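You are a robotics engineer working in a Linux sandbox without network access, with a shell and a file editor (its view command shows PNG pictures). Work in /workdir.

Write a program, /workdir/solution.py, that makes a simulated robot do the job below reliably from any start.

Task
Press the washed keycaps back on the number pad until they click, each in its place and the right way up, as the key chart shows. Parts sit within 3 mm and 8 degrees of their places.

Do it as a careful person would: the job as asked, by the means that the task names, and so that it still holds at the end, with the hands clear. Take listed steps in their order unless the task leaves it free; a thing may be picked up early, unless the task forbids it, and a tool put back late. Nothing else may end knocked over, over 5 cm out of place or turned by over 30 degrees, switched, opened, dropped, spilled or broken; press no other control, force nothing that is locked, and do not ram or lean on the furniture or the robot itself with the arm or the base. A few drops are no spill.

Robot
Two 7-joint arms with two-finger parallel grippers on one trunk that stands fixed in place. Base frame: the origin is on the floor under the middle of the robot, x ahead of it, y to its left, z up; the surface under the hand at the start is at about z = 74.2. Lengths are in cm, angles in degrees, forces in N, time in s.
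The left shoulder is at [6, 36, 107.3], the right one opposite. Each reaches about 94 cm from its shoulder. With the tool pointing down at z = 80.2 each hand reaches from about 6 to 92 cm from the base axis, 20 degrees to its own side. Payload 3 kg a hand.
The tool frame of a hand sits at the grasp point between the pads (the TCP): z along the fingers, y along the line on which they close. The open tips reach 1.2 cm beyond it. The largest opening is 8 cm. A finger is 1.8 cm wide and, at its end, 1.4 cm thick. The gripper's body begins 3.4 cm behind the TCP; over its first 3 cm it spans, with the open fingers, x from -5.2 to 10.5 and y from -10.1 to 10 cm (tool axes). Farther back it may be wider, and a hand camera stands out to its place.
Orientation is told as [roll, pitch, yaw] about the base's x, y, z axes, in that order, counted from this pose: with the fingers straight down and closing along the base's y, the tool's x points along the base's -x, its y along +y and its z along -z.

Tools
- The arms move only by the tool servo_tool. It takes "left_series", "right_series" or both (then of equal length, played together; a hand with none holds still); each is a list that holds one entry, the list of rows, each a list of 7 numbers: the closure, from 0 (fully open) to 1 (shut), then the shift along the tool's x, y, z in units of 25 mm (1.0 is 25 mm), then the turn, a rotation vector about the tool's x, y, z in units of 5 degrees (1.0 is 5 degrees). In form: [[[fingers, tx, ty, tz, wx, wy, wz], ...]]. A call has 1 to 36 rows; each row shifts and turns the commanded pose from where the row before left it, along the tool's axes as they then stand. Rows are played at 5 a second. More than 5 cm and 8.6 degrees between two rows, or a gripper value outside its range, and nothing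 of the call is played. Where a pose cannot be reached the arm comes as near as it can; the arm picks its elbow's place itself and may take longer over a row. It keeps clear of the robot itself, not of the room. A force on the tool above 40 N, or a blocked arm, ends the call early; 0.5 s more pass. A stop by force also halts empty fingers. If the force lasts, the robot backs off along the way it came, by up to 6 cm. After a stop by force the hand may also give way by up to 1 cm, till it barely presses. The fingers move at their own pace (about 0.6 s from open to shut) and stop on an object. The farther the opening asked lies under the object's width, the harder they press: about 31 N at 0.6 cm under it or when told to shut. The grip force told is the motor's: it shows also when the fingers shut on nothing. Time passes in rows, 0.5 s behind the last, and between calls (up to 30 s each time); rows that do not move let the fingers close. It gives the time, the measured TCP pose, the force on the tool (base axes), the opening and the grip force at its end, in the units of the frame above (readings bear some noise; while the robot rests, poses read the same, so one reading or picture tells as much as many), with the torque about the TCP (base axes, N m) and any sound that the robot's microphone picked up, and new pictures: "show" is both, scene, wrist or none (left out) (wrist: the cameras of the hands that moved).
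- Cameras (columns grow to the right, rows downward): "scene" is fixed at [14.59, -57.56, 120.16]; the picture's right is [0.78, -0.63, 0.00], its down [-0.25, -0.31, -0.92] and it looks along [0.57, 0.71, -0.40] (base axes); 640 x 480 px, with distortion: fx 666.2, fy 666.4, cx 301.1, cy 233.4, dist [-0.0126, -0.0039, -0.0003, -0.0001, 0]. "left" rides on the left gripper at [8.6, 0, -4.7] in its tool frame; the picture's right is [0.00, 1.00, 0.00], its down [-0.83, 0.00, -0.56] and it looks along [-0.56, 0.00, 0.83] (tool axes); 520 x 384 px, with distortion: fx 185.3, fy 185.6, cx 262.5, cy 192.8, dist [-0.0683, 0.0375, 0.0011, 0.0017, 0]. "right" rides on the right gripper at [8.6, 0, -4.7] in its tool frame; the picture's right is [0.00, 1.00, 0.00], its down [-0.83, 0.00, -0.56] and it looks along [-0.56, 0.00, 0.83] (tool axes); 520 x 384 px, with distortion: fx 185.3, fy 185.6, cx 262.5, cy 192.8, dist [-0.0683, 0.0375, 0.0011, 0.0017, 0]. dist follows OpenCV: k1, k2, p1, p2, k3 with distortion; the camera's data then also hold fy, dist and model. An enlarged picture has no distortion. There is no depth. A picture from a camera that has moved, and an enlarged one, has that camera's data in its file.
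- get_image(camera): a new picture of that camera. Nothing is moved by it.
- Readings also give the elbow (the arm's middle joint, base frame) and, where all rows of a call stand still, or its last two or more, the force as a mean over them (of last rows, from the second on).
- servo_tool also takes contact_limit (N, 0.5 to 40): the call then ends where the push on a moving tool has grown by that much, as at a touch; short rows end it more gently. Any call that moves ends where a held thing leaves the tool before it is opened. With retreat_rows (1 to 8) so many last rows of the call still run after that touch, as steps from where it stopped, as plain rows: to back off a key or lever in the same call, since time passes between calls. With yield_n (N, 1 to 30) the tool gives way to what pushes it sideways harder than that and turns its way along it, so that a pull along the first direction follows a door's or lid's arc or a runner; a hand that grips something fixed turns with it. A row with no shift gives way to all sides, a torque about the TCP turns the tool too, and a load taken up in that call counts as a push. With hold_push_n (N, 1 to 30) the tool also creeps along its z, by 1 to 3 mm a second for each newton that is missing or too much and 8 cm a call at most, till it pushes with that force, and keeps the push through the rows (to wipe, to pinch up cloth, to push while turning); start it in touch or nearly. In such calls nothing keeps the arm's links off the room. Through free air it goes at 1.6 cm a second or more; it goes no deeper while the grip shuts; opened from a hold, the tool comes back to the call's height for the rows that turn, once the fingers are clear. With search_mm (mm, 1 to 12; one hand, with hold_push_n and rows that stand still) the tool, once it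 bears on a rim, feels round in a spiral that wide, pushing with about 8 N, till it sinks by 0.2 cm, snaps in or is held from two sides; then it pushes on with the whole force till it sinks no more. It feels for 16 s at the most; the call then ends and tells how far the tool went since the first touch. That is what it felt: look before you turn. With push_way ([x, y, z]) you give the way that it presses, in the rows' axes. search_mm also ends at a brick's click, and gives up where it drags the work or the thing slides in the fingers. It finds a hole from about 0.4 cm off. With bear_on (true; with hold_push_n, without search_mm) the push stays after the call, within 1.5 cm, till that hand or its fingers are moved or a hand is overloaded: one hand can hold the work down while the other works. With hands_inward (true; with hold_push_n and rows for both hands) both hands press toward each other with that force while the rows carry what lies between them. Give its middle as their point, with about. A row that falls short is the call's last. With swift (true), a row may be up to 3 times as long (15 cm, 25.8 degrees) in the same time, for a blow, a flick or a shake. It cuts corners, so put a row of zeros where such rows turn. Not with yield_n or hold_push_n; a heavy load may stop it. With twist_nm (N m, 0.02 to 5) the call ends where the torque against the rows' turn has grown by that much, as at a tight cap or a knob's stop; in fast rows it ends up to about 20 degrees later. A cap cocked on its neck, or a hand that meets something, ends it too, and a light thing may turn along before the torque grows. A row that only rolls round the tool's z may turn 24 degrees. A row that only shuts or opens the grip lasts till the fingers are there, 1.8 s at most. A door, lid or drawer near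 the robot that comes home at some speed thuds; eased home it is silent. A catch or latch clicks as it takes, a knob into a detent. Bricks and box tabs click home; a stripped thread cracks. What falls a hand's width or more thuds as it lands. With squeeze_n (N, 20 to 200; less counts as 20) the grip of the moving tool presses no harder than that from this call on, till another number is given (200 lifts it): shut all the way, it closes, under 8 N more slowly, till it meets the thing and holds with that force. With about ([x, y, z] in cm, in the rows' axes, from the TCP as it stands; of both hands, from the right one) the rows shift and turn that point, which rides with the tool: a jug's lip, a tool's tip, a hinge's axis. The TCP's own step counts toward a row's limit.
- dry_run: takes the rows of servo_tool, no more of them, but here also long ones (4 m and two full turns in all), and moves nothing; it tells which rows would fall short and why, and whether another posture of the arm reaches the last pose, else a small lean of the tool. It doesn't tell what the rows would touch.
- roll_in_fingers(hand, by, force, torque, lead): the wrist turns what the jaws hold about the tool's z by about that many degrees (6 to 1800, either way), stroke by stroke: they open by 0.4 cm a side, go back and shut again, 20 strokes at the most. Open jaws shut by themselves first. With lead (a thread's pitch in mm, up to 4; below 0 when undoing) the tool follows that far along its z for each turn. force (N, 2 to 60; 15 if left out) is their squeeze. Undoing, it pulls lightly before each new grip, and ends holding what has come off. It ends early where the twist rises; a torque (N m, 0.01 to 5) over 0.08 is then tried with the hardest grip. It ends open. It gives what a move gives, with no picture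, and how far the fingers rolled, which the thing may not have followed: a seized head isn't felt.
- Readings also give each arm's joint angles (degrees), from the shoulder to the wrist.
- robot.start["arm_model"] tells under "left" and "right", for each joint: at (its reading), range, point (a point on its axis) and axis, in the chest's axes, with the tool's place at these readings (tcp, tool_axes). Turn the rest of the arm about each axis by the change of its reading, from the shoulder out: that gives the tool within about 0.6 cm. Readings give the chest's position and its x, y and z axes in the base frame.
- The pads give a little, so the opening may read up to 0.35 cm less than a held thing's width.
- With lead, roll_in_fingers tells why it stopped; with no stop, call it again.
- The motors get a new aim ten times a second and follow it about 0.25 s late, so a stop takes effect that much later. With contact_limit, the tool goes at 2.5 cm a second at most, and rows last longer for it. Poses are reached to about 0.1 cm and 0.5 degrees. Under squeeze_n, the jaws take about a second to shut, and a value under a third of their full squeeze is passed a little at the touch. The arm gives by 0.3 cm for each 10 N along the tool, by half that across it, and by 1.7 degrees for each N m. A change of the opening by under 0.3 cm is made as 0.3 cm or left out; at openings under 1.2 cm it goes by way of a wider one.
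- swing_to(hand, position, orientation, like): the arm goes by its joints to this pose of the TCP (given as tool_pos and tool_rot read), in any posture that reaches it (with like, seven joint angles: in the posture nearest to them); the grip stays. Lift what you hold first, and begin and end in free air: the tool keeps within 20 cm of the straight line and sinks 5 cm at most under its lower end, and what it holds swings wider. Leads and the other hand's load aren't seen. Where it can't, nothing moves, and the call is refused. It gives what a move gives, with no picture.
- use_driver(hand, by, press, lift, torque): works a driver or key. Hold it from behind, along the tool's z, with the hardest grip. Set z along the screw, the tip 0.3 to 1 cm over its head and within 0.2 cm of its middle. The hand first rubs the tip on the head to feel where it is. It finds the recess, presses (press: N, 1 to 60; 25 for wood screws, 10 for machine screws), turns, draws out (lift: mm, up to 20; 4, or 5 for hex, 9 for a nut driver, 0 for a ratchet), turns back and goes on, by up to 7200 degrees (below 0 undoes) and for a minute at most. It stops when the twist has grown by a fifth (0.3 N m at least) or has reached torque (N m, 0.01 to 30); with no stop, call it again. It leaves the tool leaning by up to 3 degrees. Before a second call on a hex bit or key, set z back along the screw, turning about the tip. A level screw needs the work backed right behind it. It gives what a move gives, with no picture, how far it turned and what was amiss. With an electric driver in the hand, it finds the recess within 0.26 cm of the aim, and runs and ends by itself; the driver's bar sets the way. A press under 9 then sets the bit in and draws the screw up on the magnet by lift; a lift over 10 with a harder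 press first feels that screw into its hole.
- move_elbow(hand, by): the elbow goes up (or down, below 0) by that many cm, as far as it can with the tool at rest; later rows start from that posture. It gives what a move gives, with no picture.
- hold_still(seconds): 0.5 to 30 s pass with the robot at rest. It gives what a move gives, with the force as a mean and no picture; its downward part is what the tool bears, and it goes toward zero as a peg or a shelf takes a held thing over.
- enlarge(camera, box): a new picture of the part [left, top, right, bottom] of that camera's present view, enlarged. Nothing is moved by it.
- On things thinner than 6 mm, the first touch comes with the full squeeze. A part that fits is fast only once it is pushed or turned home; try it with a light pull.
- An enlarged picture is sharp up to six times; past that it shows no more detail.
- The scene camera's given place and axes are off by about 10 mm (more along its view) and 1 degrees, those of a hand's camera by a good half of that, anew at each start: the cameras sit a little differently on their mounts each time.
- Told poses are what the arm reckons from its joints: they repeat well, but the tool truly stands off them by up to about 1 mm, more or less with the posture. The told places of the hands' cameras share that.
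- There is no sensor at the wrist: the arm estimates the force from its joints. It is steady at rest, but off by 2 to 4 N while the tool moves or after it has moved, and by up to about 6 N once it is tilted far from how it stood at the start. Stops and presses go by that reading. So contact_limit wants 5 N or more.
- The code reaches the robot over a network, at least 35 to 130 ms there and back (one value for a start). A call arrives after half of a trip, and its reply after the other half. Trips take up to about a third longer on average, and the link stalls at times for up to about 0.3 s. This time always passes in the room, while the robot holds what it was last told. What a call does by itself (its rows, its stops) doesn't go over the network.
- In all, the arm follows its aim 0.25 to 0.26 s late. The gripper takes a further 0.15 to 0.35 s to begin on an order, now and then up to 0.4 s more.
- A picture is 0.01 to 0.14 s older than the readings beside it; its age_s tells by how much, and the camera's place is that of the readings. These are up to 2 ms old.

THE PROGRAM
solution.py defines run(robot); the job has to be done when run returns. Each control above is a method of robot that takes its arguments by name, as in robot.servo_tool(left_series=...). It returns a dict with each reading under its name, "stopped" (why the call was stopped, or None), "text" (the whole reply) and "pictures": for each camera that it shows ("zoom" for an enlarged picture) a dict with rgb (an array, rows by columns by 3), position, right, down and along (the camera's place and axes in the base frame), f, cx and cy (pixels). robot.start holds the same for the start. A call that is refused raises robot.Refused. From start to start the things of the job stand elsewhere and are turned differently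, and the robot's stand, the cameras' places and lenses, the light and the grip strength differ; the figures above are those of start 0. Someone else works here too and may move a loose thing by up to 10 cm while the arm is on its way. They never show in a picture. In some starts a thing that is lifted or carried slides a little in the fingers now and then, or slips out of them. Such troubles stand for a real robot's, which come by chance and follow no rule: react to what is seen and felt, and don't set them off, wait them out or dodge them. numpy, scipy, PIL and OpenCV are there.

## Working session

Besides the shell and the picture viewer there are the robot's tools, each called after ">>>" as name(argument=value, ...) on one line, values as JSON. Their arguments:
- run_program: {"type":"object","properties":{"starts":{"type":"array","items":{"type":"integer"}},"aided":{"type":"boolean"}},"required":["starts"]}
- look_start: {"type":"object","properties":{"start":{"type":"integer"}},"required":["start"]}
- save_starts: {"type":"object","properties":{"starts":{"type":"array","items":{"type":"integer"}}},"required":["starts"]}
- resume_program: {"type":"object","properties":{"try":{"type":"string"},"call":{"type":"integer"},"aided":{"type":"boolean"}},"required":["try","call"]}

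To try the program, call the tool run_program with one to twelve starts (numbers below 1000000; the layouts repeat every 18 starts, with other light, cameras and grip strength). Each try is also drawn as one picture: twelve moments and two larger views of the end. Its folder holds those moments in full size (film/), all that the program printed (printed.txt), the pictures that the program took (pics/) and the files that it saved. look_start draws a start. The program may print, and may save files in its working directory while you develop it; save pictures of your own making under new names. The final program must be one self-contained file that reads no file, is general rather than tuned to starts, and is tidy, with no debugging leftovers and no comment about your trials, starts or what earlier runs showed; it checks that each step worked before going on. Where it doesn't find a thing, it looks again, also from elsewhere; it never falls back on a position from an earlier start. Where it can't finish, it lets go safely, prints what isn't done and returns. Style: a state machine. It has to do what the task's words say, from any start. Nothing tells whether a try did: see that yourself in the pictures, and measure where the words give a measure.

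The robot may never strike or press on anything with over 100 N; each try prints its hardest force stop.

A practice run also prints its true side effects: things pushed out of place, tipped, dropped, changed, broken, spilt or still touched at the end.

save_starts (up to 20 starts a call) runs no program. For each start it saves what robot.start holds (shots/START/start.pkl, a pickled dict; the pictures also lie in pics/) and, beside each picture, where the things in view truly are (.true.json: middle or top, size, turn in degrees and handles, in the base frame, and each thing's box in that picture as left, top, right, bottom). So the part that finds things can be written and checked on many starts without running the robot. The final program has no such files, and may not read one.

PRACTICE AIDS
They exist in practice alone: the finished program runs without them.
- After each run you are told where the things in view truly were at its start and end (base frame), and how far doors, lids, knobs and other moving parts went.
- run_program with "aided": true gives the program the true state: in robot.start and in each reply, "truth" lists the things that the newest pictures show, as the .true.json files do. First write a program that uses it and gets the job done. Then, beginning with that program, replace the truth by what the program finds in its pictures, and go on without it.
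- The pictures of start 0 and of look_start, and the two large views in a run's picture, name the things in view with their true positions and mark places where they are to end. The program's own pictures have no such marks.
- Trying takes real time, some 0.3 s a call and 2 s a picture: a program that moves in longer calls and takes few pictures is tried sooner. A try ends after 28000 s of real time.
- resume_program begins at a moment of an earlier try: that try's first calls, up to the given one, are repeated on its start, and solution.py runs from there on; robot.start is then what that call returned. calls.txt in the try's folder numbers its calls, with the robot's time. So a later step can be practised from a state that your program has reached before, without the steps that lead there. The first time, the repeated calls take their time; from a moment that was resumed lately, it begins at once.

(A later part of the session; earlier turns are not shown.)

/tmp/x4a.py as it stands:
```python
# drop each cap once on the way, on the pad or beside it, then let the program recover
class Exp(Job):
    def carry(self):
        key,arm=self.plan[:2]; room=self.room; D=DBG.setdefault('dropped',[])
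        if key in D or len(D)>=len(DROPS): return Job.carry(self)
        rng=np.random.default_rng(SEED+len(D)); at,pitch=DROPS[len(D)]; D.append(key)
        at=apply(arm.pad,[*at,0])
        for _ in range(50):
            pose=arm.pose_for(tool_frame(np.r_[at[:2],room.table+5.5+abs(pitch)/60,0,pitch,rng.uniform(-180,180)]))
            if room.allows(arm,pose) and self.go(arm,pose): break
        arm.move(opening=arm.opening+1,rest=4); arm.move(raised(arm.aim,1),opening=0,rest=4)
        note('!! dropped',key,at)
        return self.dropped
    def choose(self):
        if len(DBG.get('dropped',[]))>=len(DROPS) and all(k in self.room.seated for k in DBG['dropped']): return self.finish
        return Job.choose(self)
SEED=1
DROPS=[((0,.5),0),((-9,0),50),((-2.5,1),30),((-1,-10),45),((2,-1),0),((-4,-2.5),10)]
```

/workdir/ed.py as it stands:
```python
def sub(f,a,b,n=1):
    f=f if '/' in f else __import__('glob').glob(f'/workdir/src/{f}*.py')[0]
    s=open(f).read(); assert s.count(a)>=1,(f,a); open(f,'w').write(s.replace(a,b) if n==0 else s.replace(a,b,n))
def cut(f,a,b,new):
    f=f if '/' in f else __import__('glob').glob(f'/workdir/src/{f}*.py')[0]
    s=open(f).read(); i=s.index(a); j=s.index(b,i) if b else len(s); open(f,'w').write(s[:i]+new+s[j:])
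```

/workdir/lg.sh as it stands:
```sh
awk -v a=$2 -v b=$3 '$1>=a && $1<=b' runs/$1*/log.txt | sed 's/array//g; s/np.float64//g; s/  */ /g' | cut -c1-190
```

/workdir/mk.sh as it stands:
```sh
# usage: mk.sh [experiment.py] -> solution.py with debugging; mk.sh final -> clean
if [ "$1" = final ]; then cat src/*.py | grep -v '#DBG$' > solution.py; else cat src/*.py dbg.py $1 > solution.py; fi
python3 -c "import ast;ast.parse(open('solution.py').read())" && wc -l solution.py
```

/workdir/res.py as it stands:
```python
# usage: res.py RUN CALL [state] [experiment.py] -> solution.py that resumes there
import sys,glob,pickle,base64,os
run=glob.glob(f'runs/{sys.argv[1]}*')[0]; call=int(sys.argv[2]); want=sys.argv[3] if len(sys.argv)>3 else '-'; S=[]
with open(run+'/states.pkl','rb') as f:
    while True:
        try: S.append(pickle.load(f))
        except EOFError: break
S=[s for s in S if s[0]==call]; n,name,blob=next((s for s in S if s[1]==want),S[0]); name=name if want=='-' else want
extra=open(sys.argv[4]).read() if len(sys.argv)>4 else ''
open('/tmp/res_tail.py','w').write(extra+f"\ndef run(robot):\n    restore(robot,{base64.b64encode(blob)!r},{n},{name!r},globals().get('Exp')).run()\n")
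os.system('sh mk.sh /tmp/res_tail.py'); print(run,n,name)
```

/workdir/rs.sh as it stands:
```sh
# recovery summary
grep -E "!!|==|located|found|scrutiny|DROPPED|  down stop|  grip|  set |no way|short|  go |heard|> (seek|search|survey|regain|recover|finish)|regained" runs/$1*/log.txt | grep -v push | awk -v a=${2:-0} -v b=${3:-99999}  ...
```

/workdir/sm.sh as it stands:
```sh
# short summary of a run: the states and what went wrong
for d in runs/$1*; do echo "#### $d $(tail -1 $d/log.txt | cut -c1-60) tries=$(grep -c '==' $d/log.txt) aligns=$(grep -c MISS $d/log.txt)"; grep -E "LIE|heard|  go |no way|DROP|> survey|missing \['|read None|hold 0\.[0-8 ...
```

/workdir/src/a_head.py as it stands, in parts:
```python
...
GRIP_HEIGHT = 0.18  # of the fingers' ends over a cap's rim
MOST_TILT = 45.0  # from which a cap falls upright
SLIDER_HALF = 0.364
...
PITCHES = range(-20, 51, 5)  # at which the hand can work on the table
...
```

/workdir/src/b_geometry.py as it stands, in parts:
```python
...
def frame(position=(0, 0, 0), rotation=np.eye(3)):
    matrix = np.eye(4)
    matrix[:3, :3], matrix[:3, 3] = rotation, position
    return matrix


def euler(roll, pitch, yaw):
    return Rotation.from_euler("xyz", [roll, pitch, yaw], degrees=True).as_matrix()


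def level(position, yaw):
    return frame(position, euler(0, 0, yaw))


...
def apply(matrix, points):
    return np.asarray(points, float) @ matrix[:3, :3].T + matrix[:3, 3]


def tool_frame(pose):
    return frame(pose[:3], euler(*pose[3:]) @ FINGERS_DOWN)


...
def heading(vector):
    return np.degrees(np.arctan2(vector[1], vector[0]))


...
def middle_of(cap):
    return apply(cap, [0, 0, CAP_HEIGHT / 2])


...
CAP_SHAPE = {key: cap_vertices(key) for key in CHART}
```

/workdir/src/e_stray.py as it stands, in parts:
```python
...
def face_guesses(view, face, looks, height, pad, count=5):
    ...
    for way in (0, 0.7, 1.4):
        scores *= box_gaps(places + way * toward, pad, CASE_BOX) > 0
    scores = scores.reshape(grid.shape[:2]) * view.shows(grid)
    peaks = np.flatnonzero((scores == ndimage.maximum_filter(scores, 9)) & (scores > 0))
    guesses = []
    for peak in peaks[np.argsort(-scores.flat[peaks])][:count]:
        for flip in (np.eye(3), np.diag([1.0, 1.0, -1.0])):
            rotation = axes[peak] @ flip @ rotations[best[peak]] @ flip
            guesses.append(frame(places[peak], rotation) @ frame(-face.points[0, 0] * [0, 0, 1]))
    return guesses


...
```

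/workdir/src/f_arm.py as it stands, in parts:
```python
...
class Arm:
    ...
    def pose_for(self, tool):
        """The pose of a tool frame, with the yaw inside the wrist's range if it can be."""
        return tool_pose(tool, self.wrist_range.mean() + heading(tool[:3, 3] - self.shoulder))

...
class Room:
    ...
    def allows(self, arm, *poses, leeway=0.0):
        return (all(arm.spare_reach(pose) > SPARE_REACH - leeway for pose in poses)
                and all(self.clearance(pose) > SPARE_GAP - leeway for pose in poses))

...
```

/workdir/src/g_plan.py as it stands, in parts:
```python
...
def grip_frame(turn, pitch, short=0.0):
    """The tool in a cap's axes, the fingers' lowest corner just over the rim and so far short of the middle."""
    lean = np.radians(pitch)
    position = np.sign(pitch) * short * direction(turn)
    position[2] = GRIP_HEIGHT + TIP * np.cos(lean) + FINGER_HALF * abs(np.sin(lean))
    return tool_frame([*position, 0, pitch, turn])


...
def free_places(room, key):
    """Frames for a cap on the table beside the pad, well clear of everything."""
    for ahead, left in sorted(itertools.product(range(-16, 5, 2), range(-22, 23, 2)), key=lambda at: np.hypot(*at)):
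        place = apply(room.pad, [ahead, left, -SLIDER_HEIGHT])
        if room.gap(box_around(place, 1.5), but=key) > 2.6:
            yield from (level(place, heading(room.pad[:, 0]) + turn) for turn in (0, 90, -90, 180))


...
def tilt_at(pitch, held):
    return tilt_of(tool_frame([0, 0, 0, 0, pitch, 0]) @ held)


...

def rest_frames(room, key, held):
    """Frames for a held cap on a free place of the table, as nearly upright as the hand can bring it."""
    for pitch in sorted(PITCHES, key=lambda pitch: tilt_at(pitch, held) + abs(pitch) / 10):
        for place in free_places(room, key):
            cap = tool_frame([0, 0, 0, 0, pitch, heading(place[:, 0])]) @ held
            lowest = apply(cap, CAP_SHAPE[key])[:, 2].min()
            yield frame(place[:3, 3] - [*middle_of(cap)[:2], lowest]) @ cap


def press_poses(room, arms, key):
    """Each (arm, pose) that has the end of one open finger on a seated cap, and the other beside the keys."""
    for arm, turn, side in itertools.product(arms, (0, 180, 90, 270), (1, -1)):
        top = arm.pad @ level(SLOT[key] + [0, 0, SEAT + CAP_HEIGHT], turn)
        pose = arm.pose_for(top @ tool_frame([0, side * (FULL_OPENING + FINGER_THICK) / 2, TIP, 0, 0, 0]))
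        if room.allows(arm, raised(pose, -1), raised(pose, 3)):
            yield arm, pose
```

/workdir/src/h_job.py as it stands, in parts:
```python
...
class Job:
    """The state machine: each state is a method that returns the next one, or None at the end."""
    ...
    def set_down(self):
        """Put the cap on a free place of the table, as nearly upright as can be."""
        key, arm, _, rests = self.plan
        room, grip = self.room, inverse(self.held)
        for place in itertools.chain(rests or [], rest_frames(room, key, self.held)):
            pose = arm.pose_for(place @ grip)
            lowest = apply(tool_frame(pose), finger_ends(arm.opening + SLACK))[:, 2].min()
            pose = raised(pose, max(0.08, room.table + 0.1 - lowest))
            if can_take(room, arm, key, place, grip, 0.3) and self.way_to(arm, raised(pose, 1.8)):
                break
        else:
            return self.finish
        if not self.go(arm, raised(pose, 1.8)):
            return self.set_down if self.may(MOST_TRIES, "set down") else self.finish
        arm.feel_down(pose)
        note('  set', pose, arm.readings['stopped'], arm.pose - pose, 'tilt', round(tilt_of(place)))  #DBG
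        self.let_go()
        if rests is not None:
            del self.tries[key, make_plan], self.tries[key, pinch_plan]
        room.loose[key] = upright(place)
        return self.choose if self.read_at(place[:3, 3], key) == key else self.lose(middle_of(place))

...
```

```bash
cd /workdir && cat > /tmp/e1.py <<'EOF'
from ed import *
sub('e_',"""            guesses.append(frame(places[peak], rotation) @ frame(-face.points[0, 0] * [0, 0, 1]))
""","""            if face.side * rotation[2, 2] > 0.9 and height < pad[2, 3]:
                rotation = euler(90 - 90 * face.side, 0, heading(rotation[:, 0]))
            guesses.append(frame(places[peak], rotation) @ frame(-face.points[0, 0] * [0, 0, 1]))
""")
EOF
PYTHONPATH=. python3 /tmp/e1.py; OMP_NUM_THREADS=1 OPENBLAS_NUM_THREADS=1 python3 sr4.py 033 407,1015,1060,1106,1197,1292,1384,1665,1955
```

```text
407 ['four'] [ 69.76 18.92] true [ 69.7 18.8 75. ] 104 | 0.36 -1 [ 69.7 18.79 75.09] 104 | 0.34 1 [ 69.7 18.78 75.09] 104 | 0.18 1 [ 70.48 19.46 74.57] 10 11s
1015 ['enter'] [ 70.81 20.06] true [ 70.9 19.8 74.8] 180 | 0.63 -1 [ 70.91 19.79 74.87] 180 | 0.55 -1 [ 70.9 19.79 74.86] 179 | 0.55 -1 [ 70.9 19.79 74.86] 179 13s
1060 ['enter'] [ 70.69 -19.71] true [ 69.9 -19. 76. ] 125 | 0.57 -1 [ 70.87 -19.77 74.88] 180 | 0.00 -1 [ 69.97 -20.31 75.83] 65 | 0.00 -1 [ 70.93 -19.4 75.09] 74 13s
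1106 ['enter'] [ 70.82 20.07] true [ 70. 19. 76.] 125 | 0.42 -1 [ 70.97 19.82 74.86] 179 | 0.42 -1 [ 70.97 19.82 74.86] 179 | 0.02 -1 [ 71.31 21.14 74.73] 88 13s
1197 ['enter'] [ 70.83 20.09] true [ 70. 19. 76.1] 125 | 0.52 -1 [ 70.94 19.87 74.86] 179 | 0.52 -1 [ 70.94 19.87 74.86] 179 | 0.02 -1 [ 74.19 17.74 75.61] 129 13s
1292 ['enter'] [ 70.98 19.88] true [ 70. 19. 76.] 125 | 0.63 -1 [ 71. 19.84 74.89] 180 | 0.63 -1 [ 71. 19.84 74.89] 180 | 0.50 -1 [ 71.01 19.82 74.87] 179 14s
1384 ['enter'] [ 70.82 19.98] true [ 70.9 19.8 74.8] 180 | 0.65 -1 [ 70.9 19.81 74.89] 180 | 0.65 -1 [ 70.9 19.81 74.89] 180 | 0.61 -1 [ 70.89 19.81 74.87] 180 14s
1665 ['one'] [ 63.89 0.46] true [62.1 -3.4 75. ] 104 | 0.34 1 [62.2 -3.36 75.12] 104 | 0.05 -1 [ 63.66 9.78 75.37] 157 | 0.04 -1 [ 63.76 9.81 76.25] 82 31s
1955 ['one'] [ 63.89 0.46] true [ 69.8 4. 76.8] 0 | 0.36 1 [62.21 -3.37 75.11] 104 | 0.36 1 [62.21 -3.37 75.11] 104 | 0.15 1 [62.25 -2.4 74.51] 32 32s
```

```bash
cd /workdir && python3 res.py 026_start17 165 choose /tmp/x4a.py
```

```text
1969 solution.py
runs/026_start17 165 choose
```

>>> resume_program(try="026_start17", call=165, aided=true)

```text
start 17: the program ran to its end; ended at 2503 s after 1261 calls; force stops 0; side effects: none; picture: runs/034_start17/film.png
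truly, at the start (base frame, cm): slash keycap middle [75.0, 10.9, 74.8], turned 99.0 degrees; star keycap middle [69.8, 19.3, 74.8], turned 148.0 degrees; minus keycap middle [66.5, 13.4, 74.8], turned -113.0 degrees; seven keycap middle [55.6, -4.5, 74.8], turned 66.0 degrees; eight keycap middle [74.6, 22.4, 74.8], turned 126.0 degrees; nine keycap middle [61.0, -33.4, 74.8], turned -168.0 degrees; plus keycap middle [75.8, 16.2, 74.8], turned 68.0 degrees; four keycap middle [67.3, 23.4, 74.8], turned 61.0 degrees; five keycap middle [62.7, 11.7, 74.8], turned 101.0 degrees; six keycap middle [68.1, -18.6, 74.8], turned 161.0 degrees; one keycap middle [79.7, -6.4, 74.8], turned 127.0 degrees; two keycap middle [60.5, 23.4, 74.8], turned 107.0 degrees; three keycap middle [65.2, -23.2, 74.8], turned -81.0 degrees; enter keycap middle [75.0, -20.4, 74.8], turned 6.0 degrees; zero keycap middle [54.9, -10.5, 74.8], turned 34.0 degrees; point keycap middle [71.2, -12.7, 74.8], turned 76.0 degrees
truly, at the end (base frame, cm): slash keycap middle [71.7, 4.0, 76.8], turned 90.0 degrees; star keycap middle [71.7, 2.0, 76.8], turned 92.0 degrees; minus keycap middle [71.7, 0.1, 76.8], turned 90.0 degrees; seven keycap middle [69.8, 5.9, 76.8], turned 89.0 degrees; eight keycap middle [69.8, 4.0, 76.8], turned 90.0 degrees; nine keycap middle [69.8, 2.0, 76.8], turned 91.0 degrees; plus keycap middle [68.9, 0.1, 76.8], turned 90.0 degrees; four keycap middle [67.9, 5.9, 76.8], turned 89.0 degrees; five keycap middle [67.9, 4.0, 76.8], turned 90.0 degrees; six keycap middle [67.9, 2.0, 76.8], turned 90.0 degrees; one keycap middle [67.9, 10.9, 74.8], turned 91.0 degrees; two keycap middle [66.0, 4.0, 76.8], turned 89.0 degrees; three keycap middle [66.0, 2.0, 76.8],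 turned 90.0 degrees; enter keycap middle [65.1, 0.1, 76.8], turned 90.0 degrees; zero keycap middle [64.1, 4.9, 76.8], turned 90.0 degrees; point keycap middle [64.1, 2.0, 76.8], turned 90.0 degrees
Not pressed on: one
```

```bash
cd /workdir && sh rs.sh 034 | cut -c1-130 | grep -v located | head -150
```

```text
181 !! dropped six [ 67.9 3.53 76.29]
181 DROPPED [68. 3.52 80.78 -0.3 0.1 4. ] None
191 scrutiny 3 0.09 [-0.2 0.56 0.01 2.76 4.94 8.26]
191 > seek six t=281
202 > search six t=295
231 found 8 [0.84 1 [-0.04 -0.  0.03] 1.1 58 58 0.84 1 [-0.04 -0.  0.03] 1.1 58 58 0.84 1 [-0.04 -0.  0.03] 1.1 58 58]
231 == six pinch_plan right [67.95 3.98 78. -0. 0. 91.06] []
238 grip 1.76 1.76 None
242 set [ 67.93 -8.41 75.84 -0. 50. -89.94] None [ 0.01 -0.01 0.03 -0.4 0.2 -0.16] tilt 8
294 !! dropped four [ 58.92 2.97 76.31]
294 DROPPED [ 59.01 2.93 81.58 -0.2 50.1 -146.8 ] None
295 > seek four t=476
308 > search four t=498
333 found 8 [1.34 1 [ 0.06 -0.06 0.06] 0.2 0 0 1.34 1 [ 0.06 -0.06 0.06] 0.2 0 0 1.34 1 [ 0.06 -0.06 0.06] 0.2 0 0]
333 == four make_plan left [ -0. 0. 1.38 0. 0. 120. ] [ 57.92 2.97]
344 grip 2.35 2.35 None
348 set [ 57.91 2.97 75.76 0. 0.3 -179.94] None [-0.02 -0.04 -0. -0.1 0.1 -0.06] tilt 0
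396 !! dropped enter [ 65.39 4. 76.27]
396 DROPPED [ 65.43 3.99 81.32 -0.1 29.8 108.2 ] None
397 > seek enter t=640
412 > search enter t=664
456 found 8 [0.82 1 [ 0.04 0.02 0.06] -11.4 35 36 0.81 1 [ 0.04 0.02 0.07] -11.8 36 36 0.81 1 [ 0.04 0.02 0.07] -11.8 36 36]
456 == enter pinch_plan left [ 65.72 2.93 78.8 0. 0. 221.02] []
463 grip 1.78 1.78 None
468 set [ 57.92 4.12 75.85 0. 25. 90.06] None [ 0.02 0.01 -0.06 0.1 0. 0.04] tilt 2
519 !! dropped minus [66.97 -7.02 76.28]
519 DROPPED [ 66.92 -6.97 81.58 0.1 44.9 -150.8 ] None
520 > seek minus t=893
571 !! dropped slash [ 69.9 1.98 76.29]
571 DROPPED [69.9 1.9 80.75 0.2 -0.1 5.6 ] None
572 > seek slash t=964
585 > search slash t=982
612 found 8 [1.27 1 [ 0.03 0.04 0.05] -0.0 0 0 1.27 1 [ 0.03 0.04 0.05] -0.0 0 0 1.27 1 [ 0.03 0.04 0.05] -0.0 0 0]
612 == slash pinch_plan left [ 69.62 2.05 78.42 0. 20. 177.96] []
621 grip 1.53 1.53 None
625 set [ 58.14 2.97 76.49 0. 20. 0.06] None [-0. 0.02 0.02 -0. 0.1 -0.26] tilt 1
660 == one make_plan right [ -0. 0. 1.65 0. 25. 180. ] [ 57.92 2.97]
671 grip 1.69 1.69 None
675 set [ 57.9 2.97 76.02 0. 25.1 180.06] None [-0.01 0.02 -0.02 0.2 0. 0.04] tilt 0
696 !! dropped one [ 63.9 0.47 76.28]
696 DROPPED [ 63.9 0.49 80.94 0.1 9.8 14. ] None
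697 > seek one t=1186
710 > search one t=1205
735 found 8 [0.7 -1 [ 0.05 -0.03 0.08] 179.5 180 180 0.7 -1 [ 0.05 -0.03 0.08] 179.5 180 180 0.7 -1 [ 0.05 -0.03 0.08] 179.5 180 1
735 == one pinch_plan left [ 60.15 1.81 75.83 -0. -20. 15.47] []
742 grip 1.77 1.77 None
746 set [ 67.91 13.86 75.84 0. 50. 90.06] None [ 0.06 -0. -0.05 0.3 0. 0.34] tilt 110
749 > seek one t=1299
753 > search one t=1305
781 found 8 [0.55 1 [-0.02 0.07 0.12] 179.5 104 104 0.53 -1 [-0.03 0.06 0.12] 179.4 104 104 0.5 -1 [-0.03 0.06 0.12] 179.3 104 104
781 == one pinch_plan left [ 67.98 13.05 75.62 0. 0. 89.94] []
790 grip 1.76 1.76 None
794 set [ 67.91 13.41 75.84 0. 50. 90.06] None [-0.01 -0.03 0.02 0.1 0.1 0.04] tilt 54
797 > seek one t=1392
809 > search one t=1409
834 found 8 [0.88 -1 [-0.01 -0.01 0.09] 89.9 180 180 0.88 -1 [-0.01 -0.02 0.09] 89.9 180 180 0.88 -1 [-0.01 -0.01 0.09] 89.9 180 1
834 == one pinch_plan left [ 67.69 10.89 75.83 0. -20. -0.13] []
841 grip 1.77 1.77 None
845 set [67.91 13.76 75.84 -0. 50. 90.06] None [-0.02 -0. -0.01 -0.1 -0. 0.24] tilt 110
848 > seek one t=1488
852 > search one t=1495
880 found 8 [0.52 1 [ 0.01 -0.03 0.13] 179.5 104 104 0.2 -1 [-0.  -0.08 0.08] -92.1 104 104 0.2 -1 [ 0.01 -0.08 0.07] -92.5 104 10
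880 == one pinch_plan left [ 67.91 13.05 75.63 0. 0. 89.51] []
889 grip 1.77 1.77 None
893 set [ 67.91 13.29 75.84 0. 50. 90.06] None [ 0.05 0.03 -0.01 0.2 -0.2 -0.06] tilt 54
896 > seek one t=1582
908 > search one t=1600
936 found 8 [0.84 -1 [ 0.07 0.01 0.09] -90.2 180 180 0.84 -1 [ 0.07 0.01 0.09] -90.2 180 180 0.84 -1 [ 0.07 0.01 0.09] -90.2 180 1
936 == one pinch_plan left [ 68.17 10.91 75.83 0. -20. 179.85] []
945 grip 1.76 1.76 None
950 set [ 67.91 13.83 75.84 0. 50. 90.06] None [-0.01 -0.04 0.02 -0. 0.2 0.24] tilt 110
953 > seek one t=1702
957 > search one t=1708
982 found 8 [0.37 1 [ 0.02 0.04 0.11] 180.0 103 104 0.31 -1 [ 0.01 0.04 0.1 ] 178.9 103 104 0.26 -1 [ 0.02 0.04 0.09] 178.9 104 10
982 == one pinch_plan left [ 67.92 13.02 75.61 0. 0. 89.33] []
989 grip 1.77 1.77 None
993 set [ 67.91 13.39 75.84 0. 50. 90.06] None [ 0.03 -0.02 -0.01 -0.1 -0.1 -0.16] tilt 53
996 > seek one t=1782
1010 > search one t=1800
1039 found 8 [0.8 -1 [ 0.03 0.  0.1 ] 90.1 180 180 0.8 -1 [ 0.03 0.  0.1 ] 90.1 180 180 0.8 -1 [ 0.03 0.  0.1 ] 90.1 180 180]
1039 == one pinch_plan left [ 67.93 11.11 75.83 0. -20. -89.91] []
1048 grip 1.76 1.76 None
1053 set [67.91 13.82 75.84 -0. 50. 90.06] None [ 0. 0.04 0.02 -0.3 0. -0.46] tilt 110
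1056 > seek one t=1898
1060 > search one t=1904
1088 found 8 [0.58 1 [ 0.02 -0.02 0.11] 178.9 105 104 0.57 -1 [ 0.02 -0.02 0.11] 178.6 105 104 0.01 -1 [ 0.13 0.33 1.39] 74.0 63 1
1088 == one pinch_plan left [ 67.92 13.06 75.61 0. 0. 89.86] []
1097 grip 1.77 1.77 None
1101 set [67.91 13.4 75.84 -0. 50. 90.06] None [-0.01 0.01 0.01 0. -0.1 -0.06] tilt 55
1104 > seek one t=1992
1116 > search one t=2010
1145 found 8 [0.91 -1 [-0.  -1.96 -0.59] 179.9 180 54 0.91 -1 [-0.  -1.96 -0.59] 179.9 180 54 0.91 -1 [-0.  -1.96 -0.59] -90.1 180
1145 == one pinch_plan left [ 67.69 10.94 75.84 0. -20. -0.12] []
1152 grip 1.76 1.76 None
1156 set [67.91 13.81 75.84 -0. 50. 90.06] None [ 0. -0.01 -0.01 -0.4 0.1 -0.46] tilt 110
1159 > seek one t=2105
1163 > search one t=2111
1191 found 8 [0.55 1 [ 0.02 -0.03 0.11] 179.3 105 104 0.54 -1 [ 0.02 -0.04 0.11] 178.9 105 104 0.52 -1 [ 0.02 -0.05 0.11] 178.6 10
1191 == one pinch_plan left [ 67.92 13.04 75.61 0. 0. 89.29] []
1200 grip 1.77 1.77 None
1204 set [ 67.91 13.28 75.84 0. 50. 90.06] None [-0.03 -0.01 -0.02 0.2 0.1 0.14] tilt 54
1207 > seek one t=2197
1219 > search one t=2214
1244 found 8 [0.96 -1 [ 0.01 -0.  0.11] 179.5 180 180 0.96 -1 [ 0.01 -0.  0.11] 89.5 180 180 0.96 -1 [ 0.01 -0.  0.11] 89.5 180 18
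1423 > finish eight t=2496
```

```bash
cd /workdir && cat > /tmp/e1.py <<'EOF'
from ed import *
cut('g_',"def rest_frames","def press_poses",'''def rest_frames(room, arm, key, held):
    """Frames for a held cap on a free place of the table: so that it falls upright, if the hand can lean that far.

    Else it is laid on its flank, with room for the grip that will right it.
    """
    goal = 0 if min(tilt_at(pitch, held) for pitch in PITCHES) < MOST_TILT else FLANK_TILT
    for pitch in sorted(PITCHES, key=lambda pitch: abs(tilt_at(pitch, held) - goal) + abs(pitch) / 10):
        for place in free_places(room, key):
            cap = tool_frame([0, 0, 0, 0, pitch, heading(place[:, 0])]) @ held
            lowest = apply(cap, CAP_SHAPE[key])[:, 2].min()
            next_grip = level(place[:3, 3], heading(-cap[:, 2])) @ grip_frame(0, PITCHES[0])
            if goal == 0 or room.allows(arm, arm.pose_for(next_grip)):
                yield frame(place[:3, 3] - [*middle_of(cap)[:2], lowest]) @ cap


''')
sub('h_',"rest_frames(room, key, self.held)","rest_frames(room, arm, key, self.held)")
sub('a_head',"MOST_TILT = 45.0  # from which a cap falls upright","MOST_TILT, FLANK_TILT = 45.0, 104.0  # of a cap: from which it falls upright, and as it lies on its flank")
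EOF
PYTHONPATH=. python3 /tmp/e1.py; cat > /tmp/x4b.py <<'EOF'
class Exp(Job):
    def choose(self):
        if 'one' in self.room.seated: return self.finish
        return Job.choose(self)
EOF
python3 res.py 034 735 choose /tmp/x4b.py
```

```text
1961 solution.py
runs/034_start17 735 choose
```

>>> resume_program(try="034_start17", call=735, aided=true)

```text
start 17: the program ran to its end; ended at 1528 s after 140 calls; force stops 0; side effects: none; picture: runs/035_start17/film.png
truly, at the start (base frame, cm): slash keycap middle [75.0, 10.9, 74.8], turned 99.0 degrees; star keycap middle [69.8, 19.3, 74.8], turned 148.0 degrees; minus keycap middle [66.5, 13.4, 74.8], turned -113.0 degrees; seven keycap middle [55.6, -4.5, 74.8], turned 66.0 degrees; eight keycap middle [74.6, 22.4, 74.8], turned 126.0 degrees; nine keycap middle [61.0, -33.4, 74.8], turned -168.0 degrees; plus keycap middle [75.8, 16.2, 74.8], turned 68.0 degrees; four keycap middle [67.3, 23.4, 74.8], turned 61.0 degrees; five keycap middle [62.7, 11.7, 74.8], turned 101.0 degrees; six keycap middle [68.1, -18.6, 74.8], turned 161.0 degrees; one keycap middle [79.7, -6.4, 74.8], turned 127.0 degrees; two keycap middle [60.5, 23.4, 74.8], turned 107.0 degrees; three keycap middle [65.2, -23.2, 74.8], turned -81.0 degrees; enter keycap middle [75.0, -20.4, 74.8], turned 6.0 degrees; zero keycap middle [54.9, -10.5, 74.8], turned 34.0 degrees; point keycap middle [71.2, -12.7, 74.8], turned 76.0 degrees
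truly, at the end (base frame, cm): slash keycap middle [71.7, 4.0, 76.8], turned 90.0 degrees; star keycap middle [71.7, 2.0, 76.8], turned 92.0 degrees; minus keycap middle [71.7, 0.1, 76.8], turned 90.0 degrees; seven keycap middle [55.6, -4.5, 74.8], turned 66.0 degrees; eight keycap middle [74.6, 22.4, 74.8], turned 126.0 degrees; nine keycap middle [61.0, -33.4, 74.8], turned -168.0 degrees; plus keycap middle [75.8, 16.2, 74.8], turned 68.0 degrees; four keycap middle [67.9, 5.9, 76.8], turned 89.0 degrees; five keycap middle [62.7, 11.7, 74.8], turned 101.0 degrees; six keycap middle [67.9, 2.0, 76.8], turned 90.0 degrees; one keycap middle [66.0, 5.9, 76.8], turned 90.0 degrees; two keycap middle [60.5, 23.4, 74.8], turned 107.0 degrees; three keycap middle [66.0, 2.0, 76.8], turned 90.0 degrees; enter keycap middle [65.0, 0.1, 76.8], turned 90.0 degrees; zero keycap middle [64.1, 4.9, 76.8], turned 90.0 degrees; point keycap middle [64.1, 2.0, 76.8], turned 90.0 degrees
Not pressed on: seven, eight, nine, plus, five, two
```

```bash
cd /workdir && sh rs.sh 035 | cut -c1-130 | grep -v located | head -20; sh mk.sh && cp -r src src_v2
```

```text
735 == one pinch_plan left [ 60.15 1.81 75.83 -0. -20. 15.47] []
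742 grip 1.77 1.77 None
745 heard ['heard: click']
746 set [ 67.91 14.08 75.84 0. 50. -89.94] stopped in row 2 left hand: the force on the tool changed by as much as was asked
749 > seek one t=1295
753 > search one t=1300
782 found 8 [0.8 -1 [ 0.01 0.05 0.09] -90.5 180 180 0.8 -1 [ 0.01 0.05 0.09] -90.5 180 180 0.8 -1 [ 0.01 0.05 0.09] -90.5 180 180]
782 == one pinch_plan left [ 67.91 16.25 75.83 -0. -20. -89.46] []
789 grip 1.77 1.77 None
793 set [ 67.9 18.13 75.84 0. 50. -89.94] None [-0.03 0.01 0.03 0.1 0.2 -0.06] tilt 110
796 > seek one t=1391
800 > search one t=1396
828 found 8 [0.64 1 [-0.02 -0.03 0.1 ] 179.7 104 104 0.63 -1 [-0.02 -0.03 0.1 ] 179.7 104 104 0.63 -1 [-0.02 -0.03 0.1 ] 179.8 104
828 == one pinch_plan left [ 67.88 19.1 75.83 0. -20. 269.6 ] []
837 grip 1.77 1.77 None
842 set [ 67.91 13.55 75.87 0. 50. 90.06] None [ 0. 0.02 -0.02 0.4 -0.1 0.44] tilt 34
872 > finish one t=1523
1954 solution.py
```

>>> run_program(starts=[11,15,16,18], aided=false)

```text
start 11: the program ran to its end; ended at 907 s after 657 calls; force stops 0; side effects: none; picture: runs/036_start11/film.png
truly, at the start (base frame, cm): slash keycap middle [63.7, 21.8, 74.8], turned -56.0 degrees; star keycap middle [76.6, 22.7, 74.8], turned 155.0 degrees; minus keycap middle [53.3, 25.8, 74.8], turned 125.0 degrees; seven keycap middle [67.8, -7.5, 74.8], turned -148.0 degrees; eight keycap middle [63.5, 33.7, 74.8], turned -87.0 degrees; nine keycap middle [80.1, -22.3, 74.8], turned -2.0 degrees; plus keycap middle [58.5, 17.9, 74.8], turned -139.0 degrees; four keycap middle [65.6, 39.6, 74.8], turned -22.0 degrees; five keycap middle [58.7, 30.5, 74.8], turned -133.0 degrees; six keycap middle [74.5, -23.4, 74.8], turned -38.0 degrees; one keycap middle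 [78.9, 11.8, 74.8], turned -153.0 degrees; two keycap middle [50.0, 34.6, 74.6], turned -86.0 degrees; three keycap middle [73.3, -16.8, 74.8], turned -48.0 degrees; enter keycap middle [86.5, -8.5, 74.8], turned -89.0 degrees; zero keycap middle [68.0, -0.5, 74.8], turned 81.0 degrees; point keycap middle [81.9, -0.9, 74.8], turned -173.0 degrees
truly, at the end (base frame, cm): slash keycap middle [71.7, 14.0, 76.8], turned 91.0 degrees; star keycap middle [71.7, 12.1, 76.8], turned 90.0 degrees; minus keycap middle [71.7, 10.2, 76.8], turned 90.0 degrees; seven keycap middle [69.8, 15.9, 76.8], turned 90.0 degrees; eight keycap middle [69.8, 14.0, 76.8], turned 85.0 degrees; nine keycap middle [69.8, 12.1, 76.8], turned 90.0 degrees; plus keycap middle [68.9, 10.2, 76.8], turned 90.0 degrees; four keycap middle [67.9, 15.9, 76.8], turned 90.0 degrees; five keycap middle [67.9, 14.0, 76.8], turned 90.0 degrees; six keycap middle [67.9, 12.1, 76.8], turned 90.0 degrees; one keycap middle [66.0, 15.9, 76.8], turned 90.0 degrees; two keycap middle [66.0, 14.0, 76.8], turned 90.0 degrees; three keycap middle [66.0, 12.1, 76.8], turned 90.0 degrees; enter keycap middle [65.1, 10.2, 76.8], turned 89.0 degrees; zero keycap middle [64.1, 14.9, 76.8], turned 90.0 degrees; point keycap middle [64.1, 12.1, 76.8], turned 90.0 degrees
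All keycaps are pressed on.

start 15: the program ran to its end; ended at 802 s after 626 calls; force stops 0; side effects: none; picture: runs/036_start15/film.png
truly, at the start (base frame, cm): slash keycap middle [80.1, 28.3, 74.8], turned 8.0 degrees; star keycap middle [62.2, 29.0, 74.8], turned -175.0 degrees; minus keycap middle [70.9, 23.4, 74.8], turned 132.0 degrees; seven keycap middle [51.3, 1.7, 74.6], turned 137.0 degrees; eight keycap middle [67.9, 28.8, 74.8], turned 71.0 degrees; nine keycap middle [71.7, -14.7, 74.8], turned 43.0 degrees; plus keycap middle [56.6, 23.8, 74.8], turned 92.0 degrees; four keycap middle [89.4, 48.5, 74.8], turned -155.0 degrees; five keycap middle [51.8, 38.1, 74.6], turned -3.0 degrees; six keycap middle [52.3, -6.7, 74.6], turned 72.0 degrees; one keycap middle [59.1, 9.7, 74.8], turned 29.0 degrees; two keycap middle [79.9, 39.3, 74.8], turned 115.0 degrees; three keycap middle [76.1, -16.3, 74.8], turned 107.0 degrees; enter keycap middle [72.3, -9.3, 74.8], turned -125.0 degrees; zero keycap middle [77.1, 2.3, 74.8], turned 167.0 degrees; point keycap middle [78.5, 7.5, 74.8], turned -129.0 degrees
truly, at the end (base frame, cm): slash keycap middle [71.7, 13.9, 76.8], turned 91.0 degrees; star keycap middle [71.7, 12.0, 76.8], turned 90.0 degrees; minus keycap middle [71.7, 10.1, 76.8], turned 90.0 degrees; seven keycap middle [69.8, 15.9, 76.8], turned 90.0 degrees; eight keycap middle [69.8, 13.9, 76.8], turned 90.0 degrees; nine keycap middle [69.8, 12.0, 76.8], turned 89.0 degrees; plus keycap middle [68.9, 10.1, 76.8], turned 90.0 degrees; four keycap middle [67.9, 15.9, 76.8], turned 90.0 degrees; five keycap middle [67.9, 14.0, 76.8], turned 89.0 degrees; six keycap middle [67.9, 12.0, 76.8], turned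 90.0 degrees; one keycap middle [66.0, 15.9, 76.8], turned 90.0 degrees; two keycap middle [66.0, 14.0, 76.8], turned 90.0 degrees; three keycap middle [66.0, 12.0, 76.8], turned 90.0 degrees; enter keycap middle [65.1, 10.1, 76.8], turned 90.0 degrees; zero keycap middle [64.1, 14.9, 76.8], turned 90.0 degrees; point keycap middle [64.1, 12.0, 76.8], turned 90.0 degrees
All keycaps are pressed on.

start 16: the program ran to its end; ended at 852 s after 644 calls; force stops 0; side effects: none; picture: runs/036_start16/film.png
truly, at the start (base frame, cm): slash keycap middle [77.8, 14.8, 74.8], turned -63.0 degrees; star keycap middle [72.0, 17.4, 74.8], turned 100.0 degrees; minus keycap middle [58.0, 5.8, 74.8], turned 143.0 degrees; seven keycap middle [67.0, -5.4, 74.8], turned 132.0 degrees; eight keycap middle [85.1, 27.0, 74.8], turned -91.0 degrees; nine keycap middle [81.1, -24.0, 74.8], turned -111.0 degrees; plus keycap middle [48.6, 14.2, 74.6], turned 77.0 degrees; four keycap middle [70.3, 38.8, 74.8], turned 26.0 degrees; five keycap middle [72.0, 32.5, 74.8], turned 105.0 degrees; six keycap middle [58.1, -19.2, 74.8], turned 113.0 degrees; one keycap middle [82.5, 0.2, 74.8], turned -14.0 degrees; two keycap middle [54.3, 25.4, 74.8], turned 175.0 degrees; three keycap middle [61.9, -13.1, 74.8], turned -73.0 degrees; enter keycap middle [77.0, -19.2, 74.8], turned 40.0 degrees; zero keycap middle [46.7, -5.5, 74.6], turned -140.0 degrees; point keycap middle [79.8, -7.0, 74.8], turned -136.0 degrees
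truly, at the end (base frame, cm): slash keycap middle [71.7, 4.0, 76.8], turned 92.0 degrees; star keycap middle [71.7, 2.0, 76.8], turned 89.0 degrees; minus keycap middle [71.7, 0.1, 76.8], turned 90.0 degrees; seven keycap middle [69.8, 5.9, 76.8], turned 90.0 degrees; eight keycap middle [69.8, 4.0, 76.8], turned 90.0 degrees; nine keycap middle [69.8, 2.0, 76.8], turned 96.0 degrees; plus keycap middle [68.9, 0.1, 76.8], turned 90.0 degrees; four keycap middle [67.9, 5.9, 76.8], turned 90.0 degrees; five keycap middle [67.9, 4.0, 76.8], turned 90.0 degrees; six keycap middle [67.9, 2.0, 76.8], turned 90.0 degrees; one keycap middle [66.0, 5.9, 76.8], turned 88.0 degrees; two keycap middle [66.0, 4.0, 76.8], turned 89.0 degrees; three keycap middle [66.0, 2.0, 76.8], turned 91.0 degrees; enter keycap middle [65.1, 0.1, 76.8], turned 89.0 degrees; zero keycap middle [64.1, 4.9, 76.8], turned 90.0 degrees; point keycap middle [64.1, 2.0, 76.8], turned 90.0 degrees
All keycaps are pressed on.

start 18: the program ran to its end; ended at 802 s after 615 calls; force stops 0; side effects: none; picture: runs/036_start18/film.png
truly, at the start (base frame, cm): slash keycap middle [75.7, 13.2, 74.8], turned 42.0 degrees; star keycap middle [74.8, 22.4, 74.8], turned 14.0 degrees; minus keycap middle [66.6, 12.4, 74.8], turned -158.0 degrees; seven keycap middle [73.3, -10.2, 74.8], turned -113.0 degrees; eight keycap middle [90.6, 26.2, 74.8], turned 119.0 degrees; nine keycap middle [62.8, -15.3, 74.8], turned 60.0 degrees; plus keycap middle [65.6, 20.5, 74.8], turned -34.0 degrees; four keycap middle [68.5, 43.6, 74.8], turned 116.0 degrees; five keycap middle [57.2, 20.7, 74.8], turned -82.0 degrees; six keycap middle [68.6, -25.0, 74.8], turned 173.0 degrees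; one keycap middle [55.9, -0.9, 74.8], turned 83.0 degrees; two keycap middle [65.9, 28.7, 74.8], turned 137.0 degrees; three keycap middle [54.2, -20.3, 74.8], turned 1.0 degrees; enter keycap middle [60.3, -10.3, 74.8], turned -79.0 degrees; zero keycap middle [53.2, -14.0, 74.8], turned 166.0 degrees; point keycap middle [59.2, -5.2, 74.8], turned 82.0 degrees
truly, at the end (base frame, cm): slash keycap middle [71.7, 4.0, 76.8], turned 90.0 degrees; star keycap middle [71.7, 2.0, 76.8], turned 90.0 degrees; minus keycap middle [71.7, 0.1, 76.8], turned 90.0 degrees; seven keycap middle [69.8, 5.9, 76.8], turned 89.0 degrees; eight keycap middle [69.8, 4.0, 76.8], turned 90.0 degrees; nine keycap middle [69.8, 2.0, 76.8], turned 90.0 degrees; plus keycap middle [68.9, 0.1, 76.8], turned 90.0 degrees; four keycap middle [67.9, 5.9, 76.8], turned 89.0 degrees; five keycap middle [67.9, 4.0, 76.8], turned 90.0 degrees; six keycap middle [67.9, 2.1, 76.8], turned 90.0 degrees; one keycap middle [66.0, 5.9, 76.8], turned 90.0 degrees; two keycap middle [66.0, 4.0, 76.8], turned 89.0 degrees; three keycap middle [66.0, 2.1, 76.8], turned 89.0 degrees; enter keycap middle [65.1, 0.1, 76.8], turned 90.0 degrees; zero keycap middle [64.1, 4.9, 76.8], turned 90.0 degrees; point keycap middle [64.1, 2.1, 76.8], turned 90.0 degrees
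All keycaps are pressed on.
```

```bash
cd /workdir && sh lg.sh 035 742 749 | cut -c1-250; grep -n "^746\|^745" runs/035*/log.txt | cut -c1-400; sh sm.sh 036 14; grep -h REV runs/036*/log.txt | awk '{print}' | sed 's/[][]/ /g' | awk '{y=$10<0?-$10:$10; if (y>2.5) print}'
```

```text
742 grip 1.77 1.77 None
742 > set_down one t=1284
745 heard ['heard: click']
745 posture left [ 67.91 14.08 77.64 0. 50. -89.94] [50.8, 64.5, -29.3, 73.9, -15.7, 74.1, -51.2]
746 set [ 67.91 14.08 75.84 0. 50. -89.94] stopped in row 2 (left hand): the force on the tool changed by as much as was asked; the commanded pose now lies on the row's line, as far along as
749 read None [ 67.91 14.39 75.36] 
749 > seek one t=1295
8:745   heard ['heard: click']
9:745   posture left [ 67.91  14.08  77.64   0.    50.   -89.94] [50.8, 64.5, -29.3, 73.9, -15.7, 74.1, -51.2]
10:746   set [ 67.91  14.08  75.84   0.    50.   -89.94] stopped in row 2 (left hand): the force on the tool changed by as much as was asked; the commanded pose now lies on the row's line, as far along as the tool got [ 0.    0.01  1.7  -0.   -0.2   0.24] tilt 110
#### runs/036_start11 654 > finish eight t=900 tries=21 aligns=23
421 go left [ 67.94 3.01 77.37 0. 0.1 -89.94] [ 1.07 0.8 2.07 0. 0.2 10.84] stopped in row 15 (left hand): the held thing left the
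422 DROPPED [ 69.02 3.8 79.45 0. 0.3 -79. ] None
423 > seek one t=560
645 > review eight t=889
#### runs/036_start15 623 > finish eight t=796 tries=20 aligns=21
614 > review eight t=785
#### runs/036_start16 641 > finish eight t=845 tries=20 aligns=19
632 > review eight t=834
#### runs/036_start18 612 > finish eight t=795 tries=18 aligns=21
603 > review eight t=783
654   REV eight 0.99   0.01  0.   -0.16  0.16 -0.39 -4.8  
641   REV nine 0.99   0.01 -0.01 -0.16 -0.45 -0.33  5.71 
```

View /workdir/runs/036_start16/film.png

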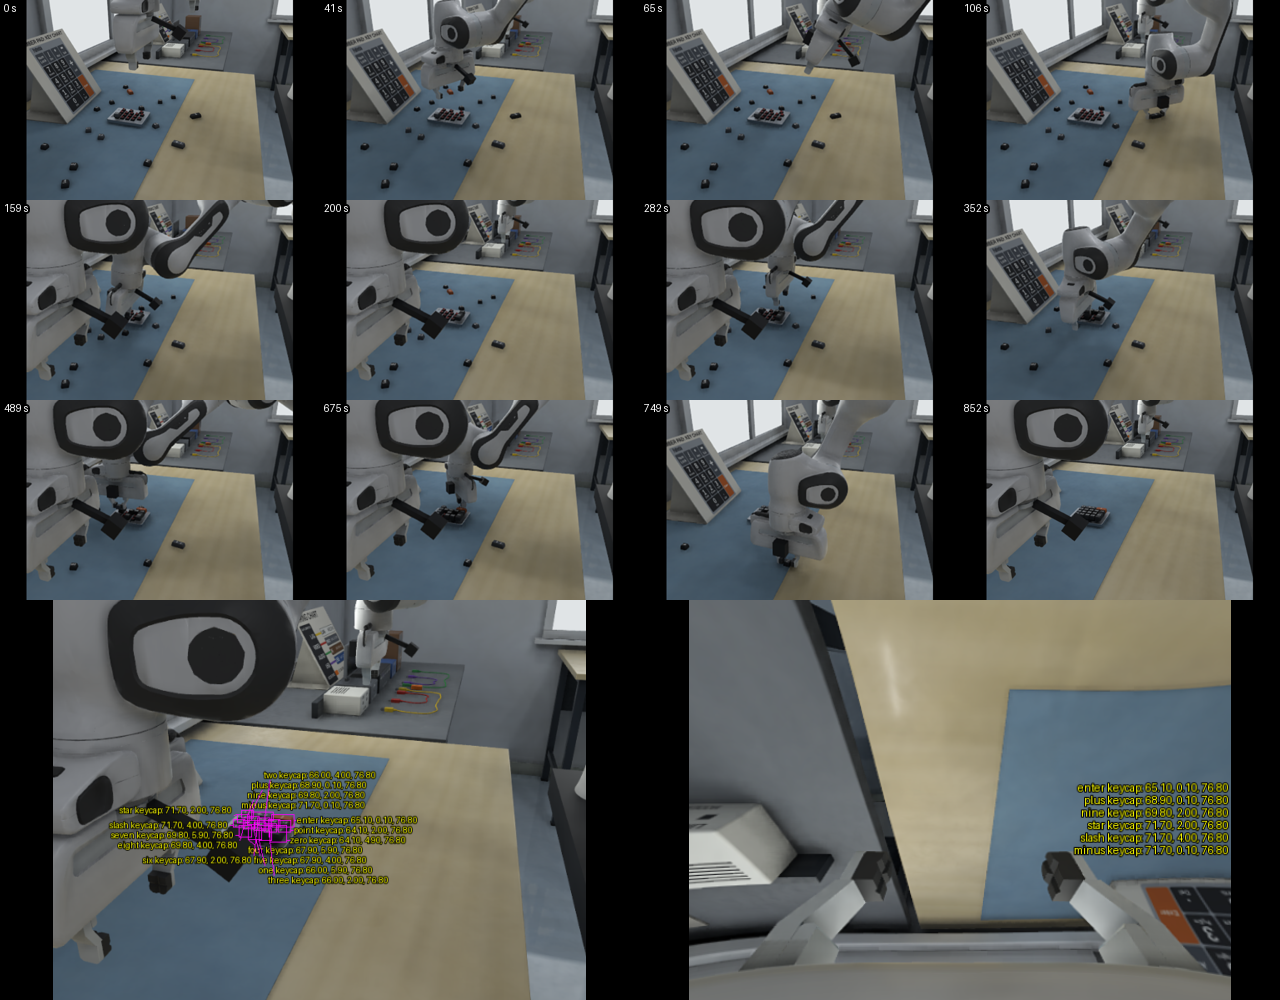

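```bash
cd /workdir && python3 - <<'EOF'
import glob,re,numpy as np
rows=[]
for f in sorted(glob.glob('runs/02[5-9]*/log.txt')+glob.glob('runs/03*/log.txt')):
    key=miss=None
    for l in open(f):
        if '> inspect' in l: key=l.split()[3]
        n=lambda s:[float(x) for x in re.findall(r'-?\d+\.?\d*',s)]
        if 'MISS' in l: miss=n(l.split('MISS')[1])
        if 'LIE' in l and miss:
            v=n(l.split('LIE')[1])
            if len(v)==7: rows.append((f[5:-8],key,miss,v))
print(len(rows))
lo=[r for r in rows if r[2][0]<0.9]; hi=[r for r in rows if r[2][0]>=0.9]
for name,R in (('low',lo),('high',hi)):
    y=np.array([r[3][6] for r in R]); print(name,len(R),np.histogram(abs(y),[0,1,2,3,4,5,6,7,8,90])[0])
for r in rows:
    if abs(r[3][6])>2.8 or r[3][0]<.9: print(r[0],r[1],r[2],r[3])
EOF
grep -n -A12 "== nine" runs/036_start16/log.txt | sed 's/  */ /g' | cut -c1-150 | tail -14;  awk '/== nine/{f=1} f&&/push|LIE|MISS/{print} /== seven/{f=0}' runs/036_start16/log.txt | sed 's/  */ /g' | cut -c1-150
```

```text
230
low 166 [143  18   3   0   1   1   0   0   0]
high 64 [59  1  2  0  1  1  0  0  0]
026_start14 seven [0.8, -0.03, 0.03, 0.01, -0.06, -0.05, -0.14] [1.0, -0.02, -0.0, -0.02, -0.08, 0.01, -4.95]
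033_start17 two [1.13, 0.04, 0.01, 0.03, -0.06, -0.04, 0.16] [1.0, -0.04, -0.0, -0.01, 0.04, 0.05, -4.91]
036_start11 eight [1.27, -0.02, -0.03, 0.03, -0.33, -0.02, -0.13] [1.0, -0.05, 0.0, 0.02, 0.07, -0.11, -5.03]
036_start16 nine [0.8, 0.02, 0.03, 0.01, 0.37, 0.08, -0.24] [0.99, -0.03, -0.01, 0.01, -0.33, -0.15, 5.82]
354:476 == nine make_plan right [ 0. 0. 1.38 0. 0. 0. ] None
355-476 > approach nine t=624
356-481 read nine [ 81.23 -24.03 74.16] 
357-484 read nine [ 81.07 -24.04 74.08] 
358-484 both 2 [-0.01 0. -0.13] [ 81.08 -24.05 74.21] 0.0
359-484 > grasp nine t=635
360-487 down None [-0. -0.02 0.02 0.1 -0.3 -0.02]
361-489 grip 1.76 1.76 None
362-490 hold 0.99 [ 0. 0.02 0.04 -0.29 -0. 0.19] [-0. -0.03 1.38 0.29 0. -0.19]
363-490 > carry nine t=643
364-493 hold 0.98 [ 0. -0.01 -0. -0.24 -0. 0. ] [-0. -0.03 1.38 0.53 0. -0.19]
365-493 pad 1629 [-0.03 0.01 -0.03 0.03 0.03 0.02]
366-493 > align nine t=649
495 MISS 0.8 [ 0.02 0.03 0.01 0.37 0.08 -0.24]
498 LIE 0.99 [-0.03 -0.01 0.01 -0.33 -0.15 5.82]
502 push 0.7 [-3.3 -2.3 9.9] [ 0. 0.] [ 0.03 -0.01 -0.31 0.68 0.08 0.02] ['heard: click'] None
503 push 1.05 [-2.1 -1.9 14.4] [-0.13 -0.09] [ 0.01 -0.04 -0.36 1.08 -0.22 -0.18] [] None
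504 push 1.4 [-1.6 -2.1 18.1] [-0.22 -0.17] [ 0.02 -0.04 -0.37 1.18 -0.42 0.02] [] None
505 push 1.75 [-1.2 -1.3 21.9] [-0.28 -0.25] [ 0.01 -0.08 -0.49 1.58 -0.52 0.02] ['heard: snap'] None
```

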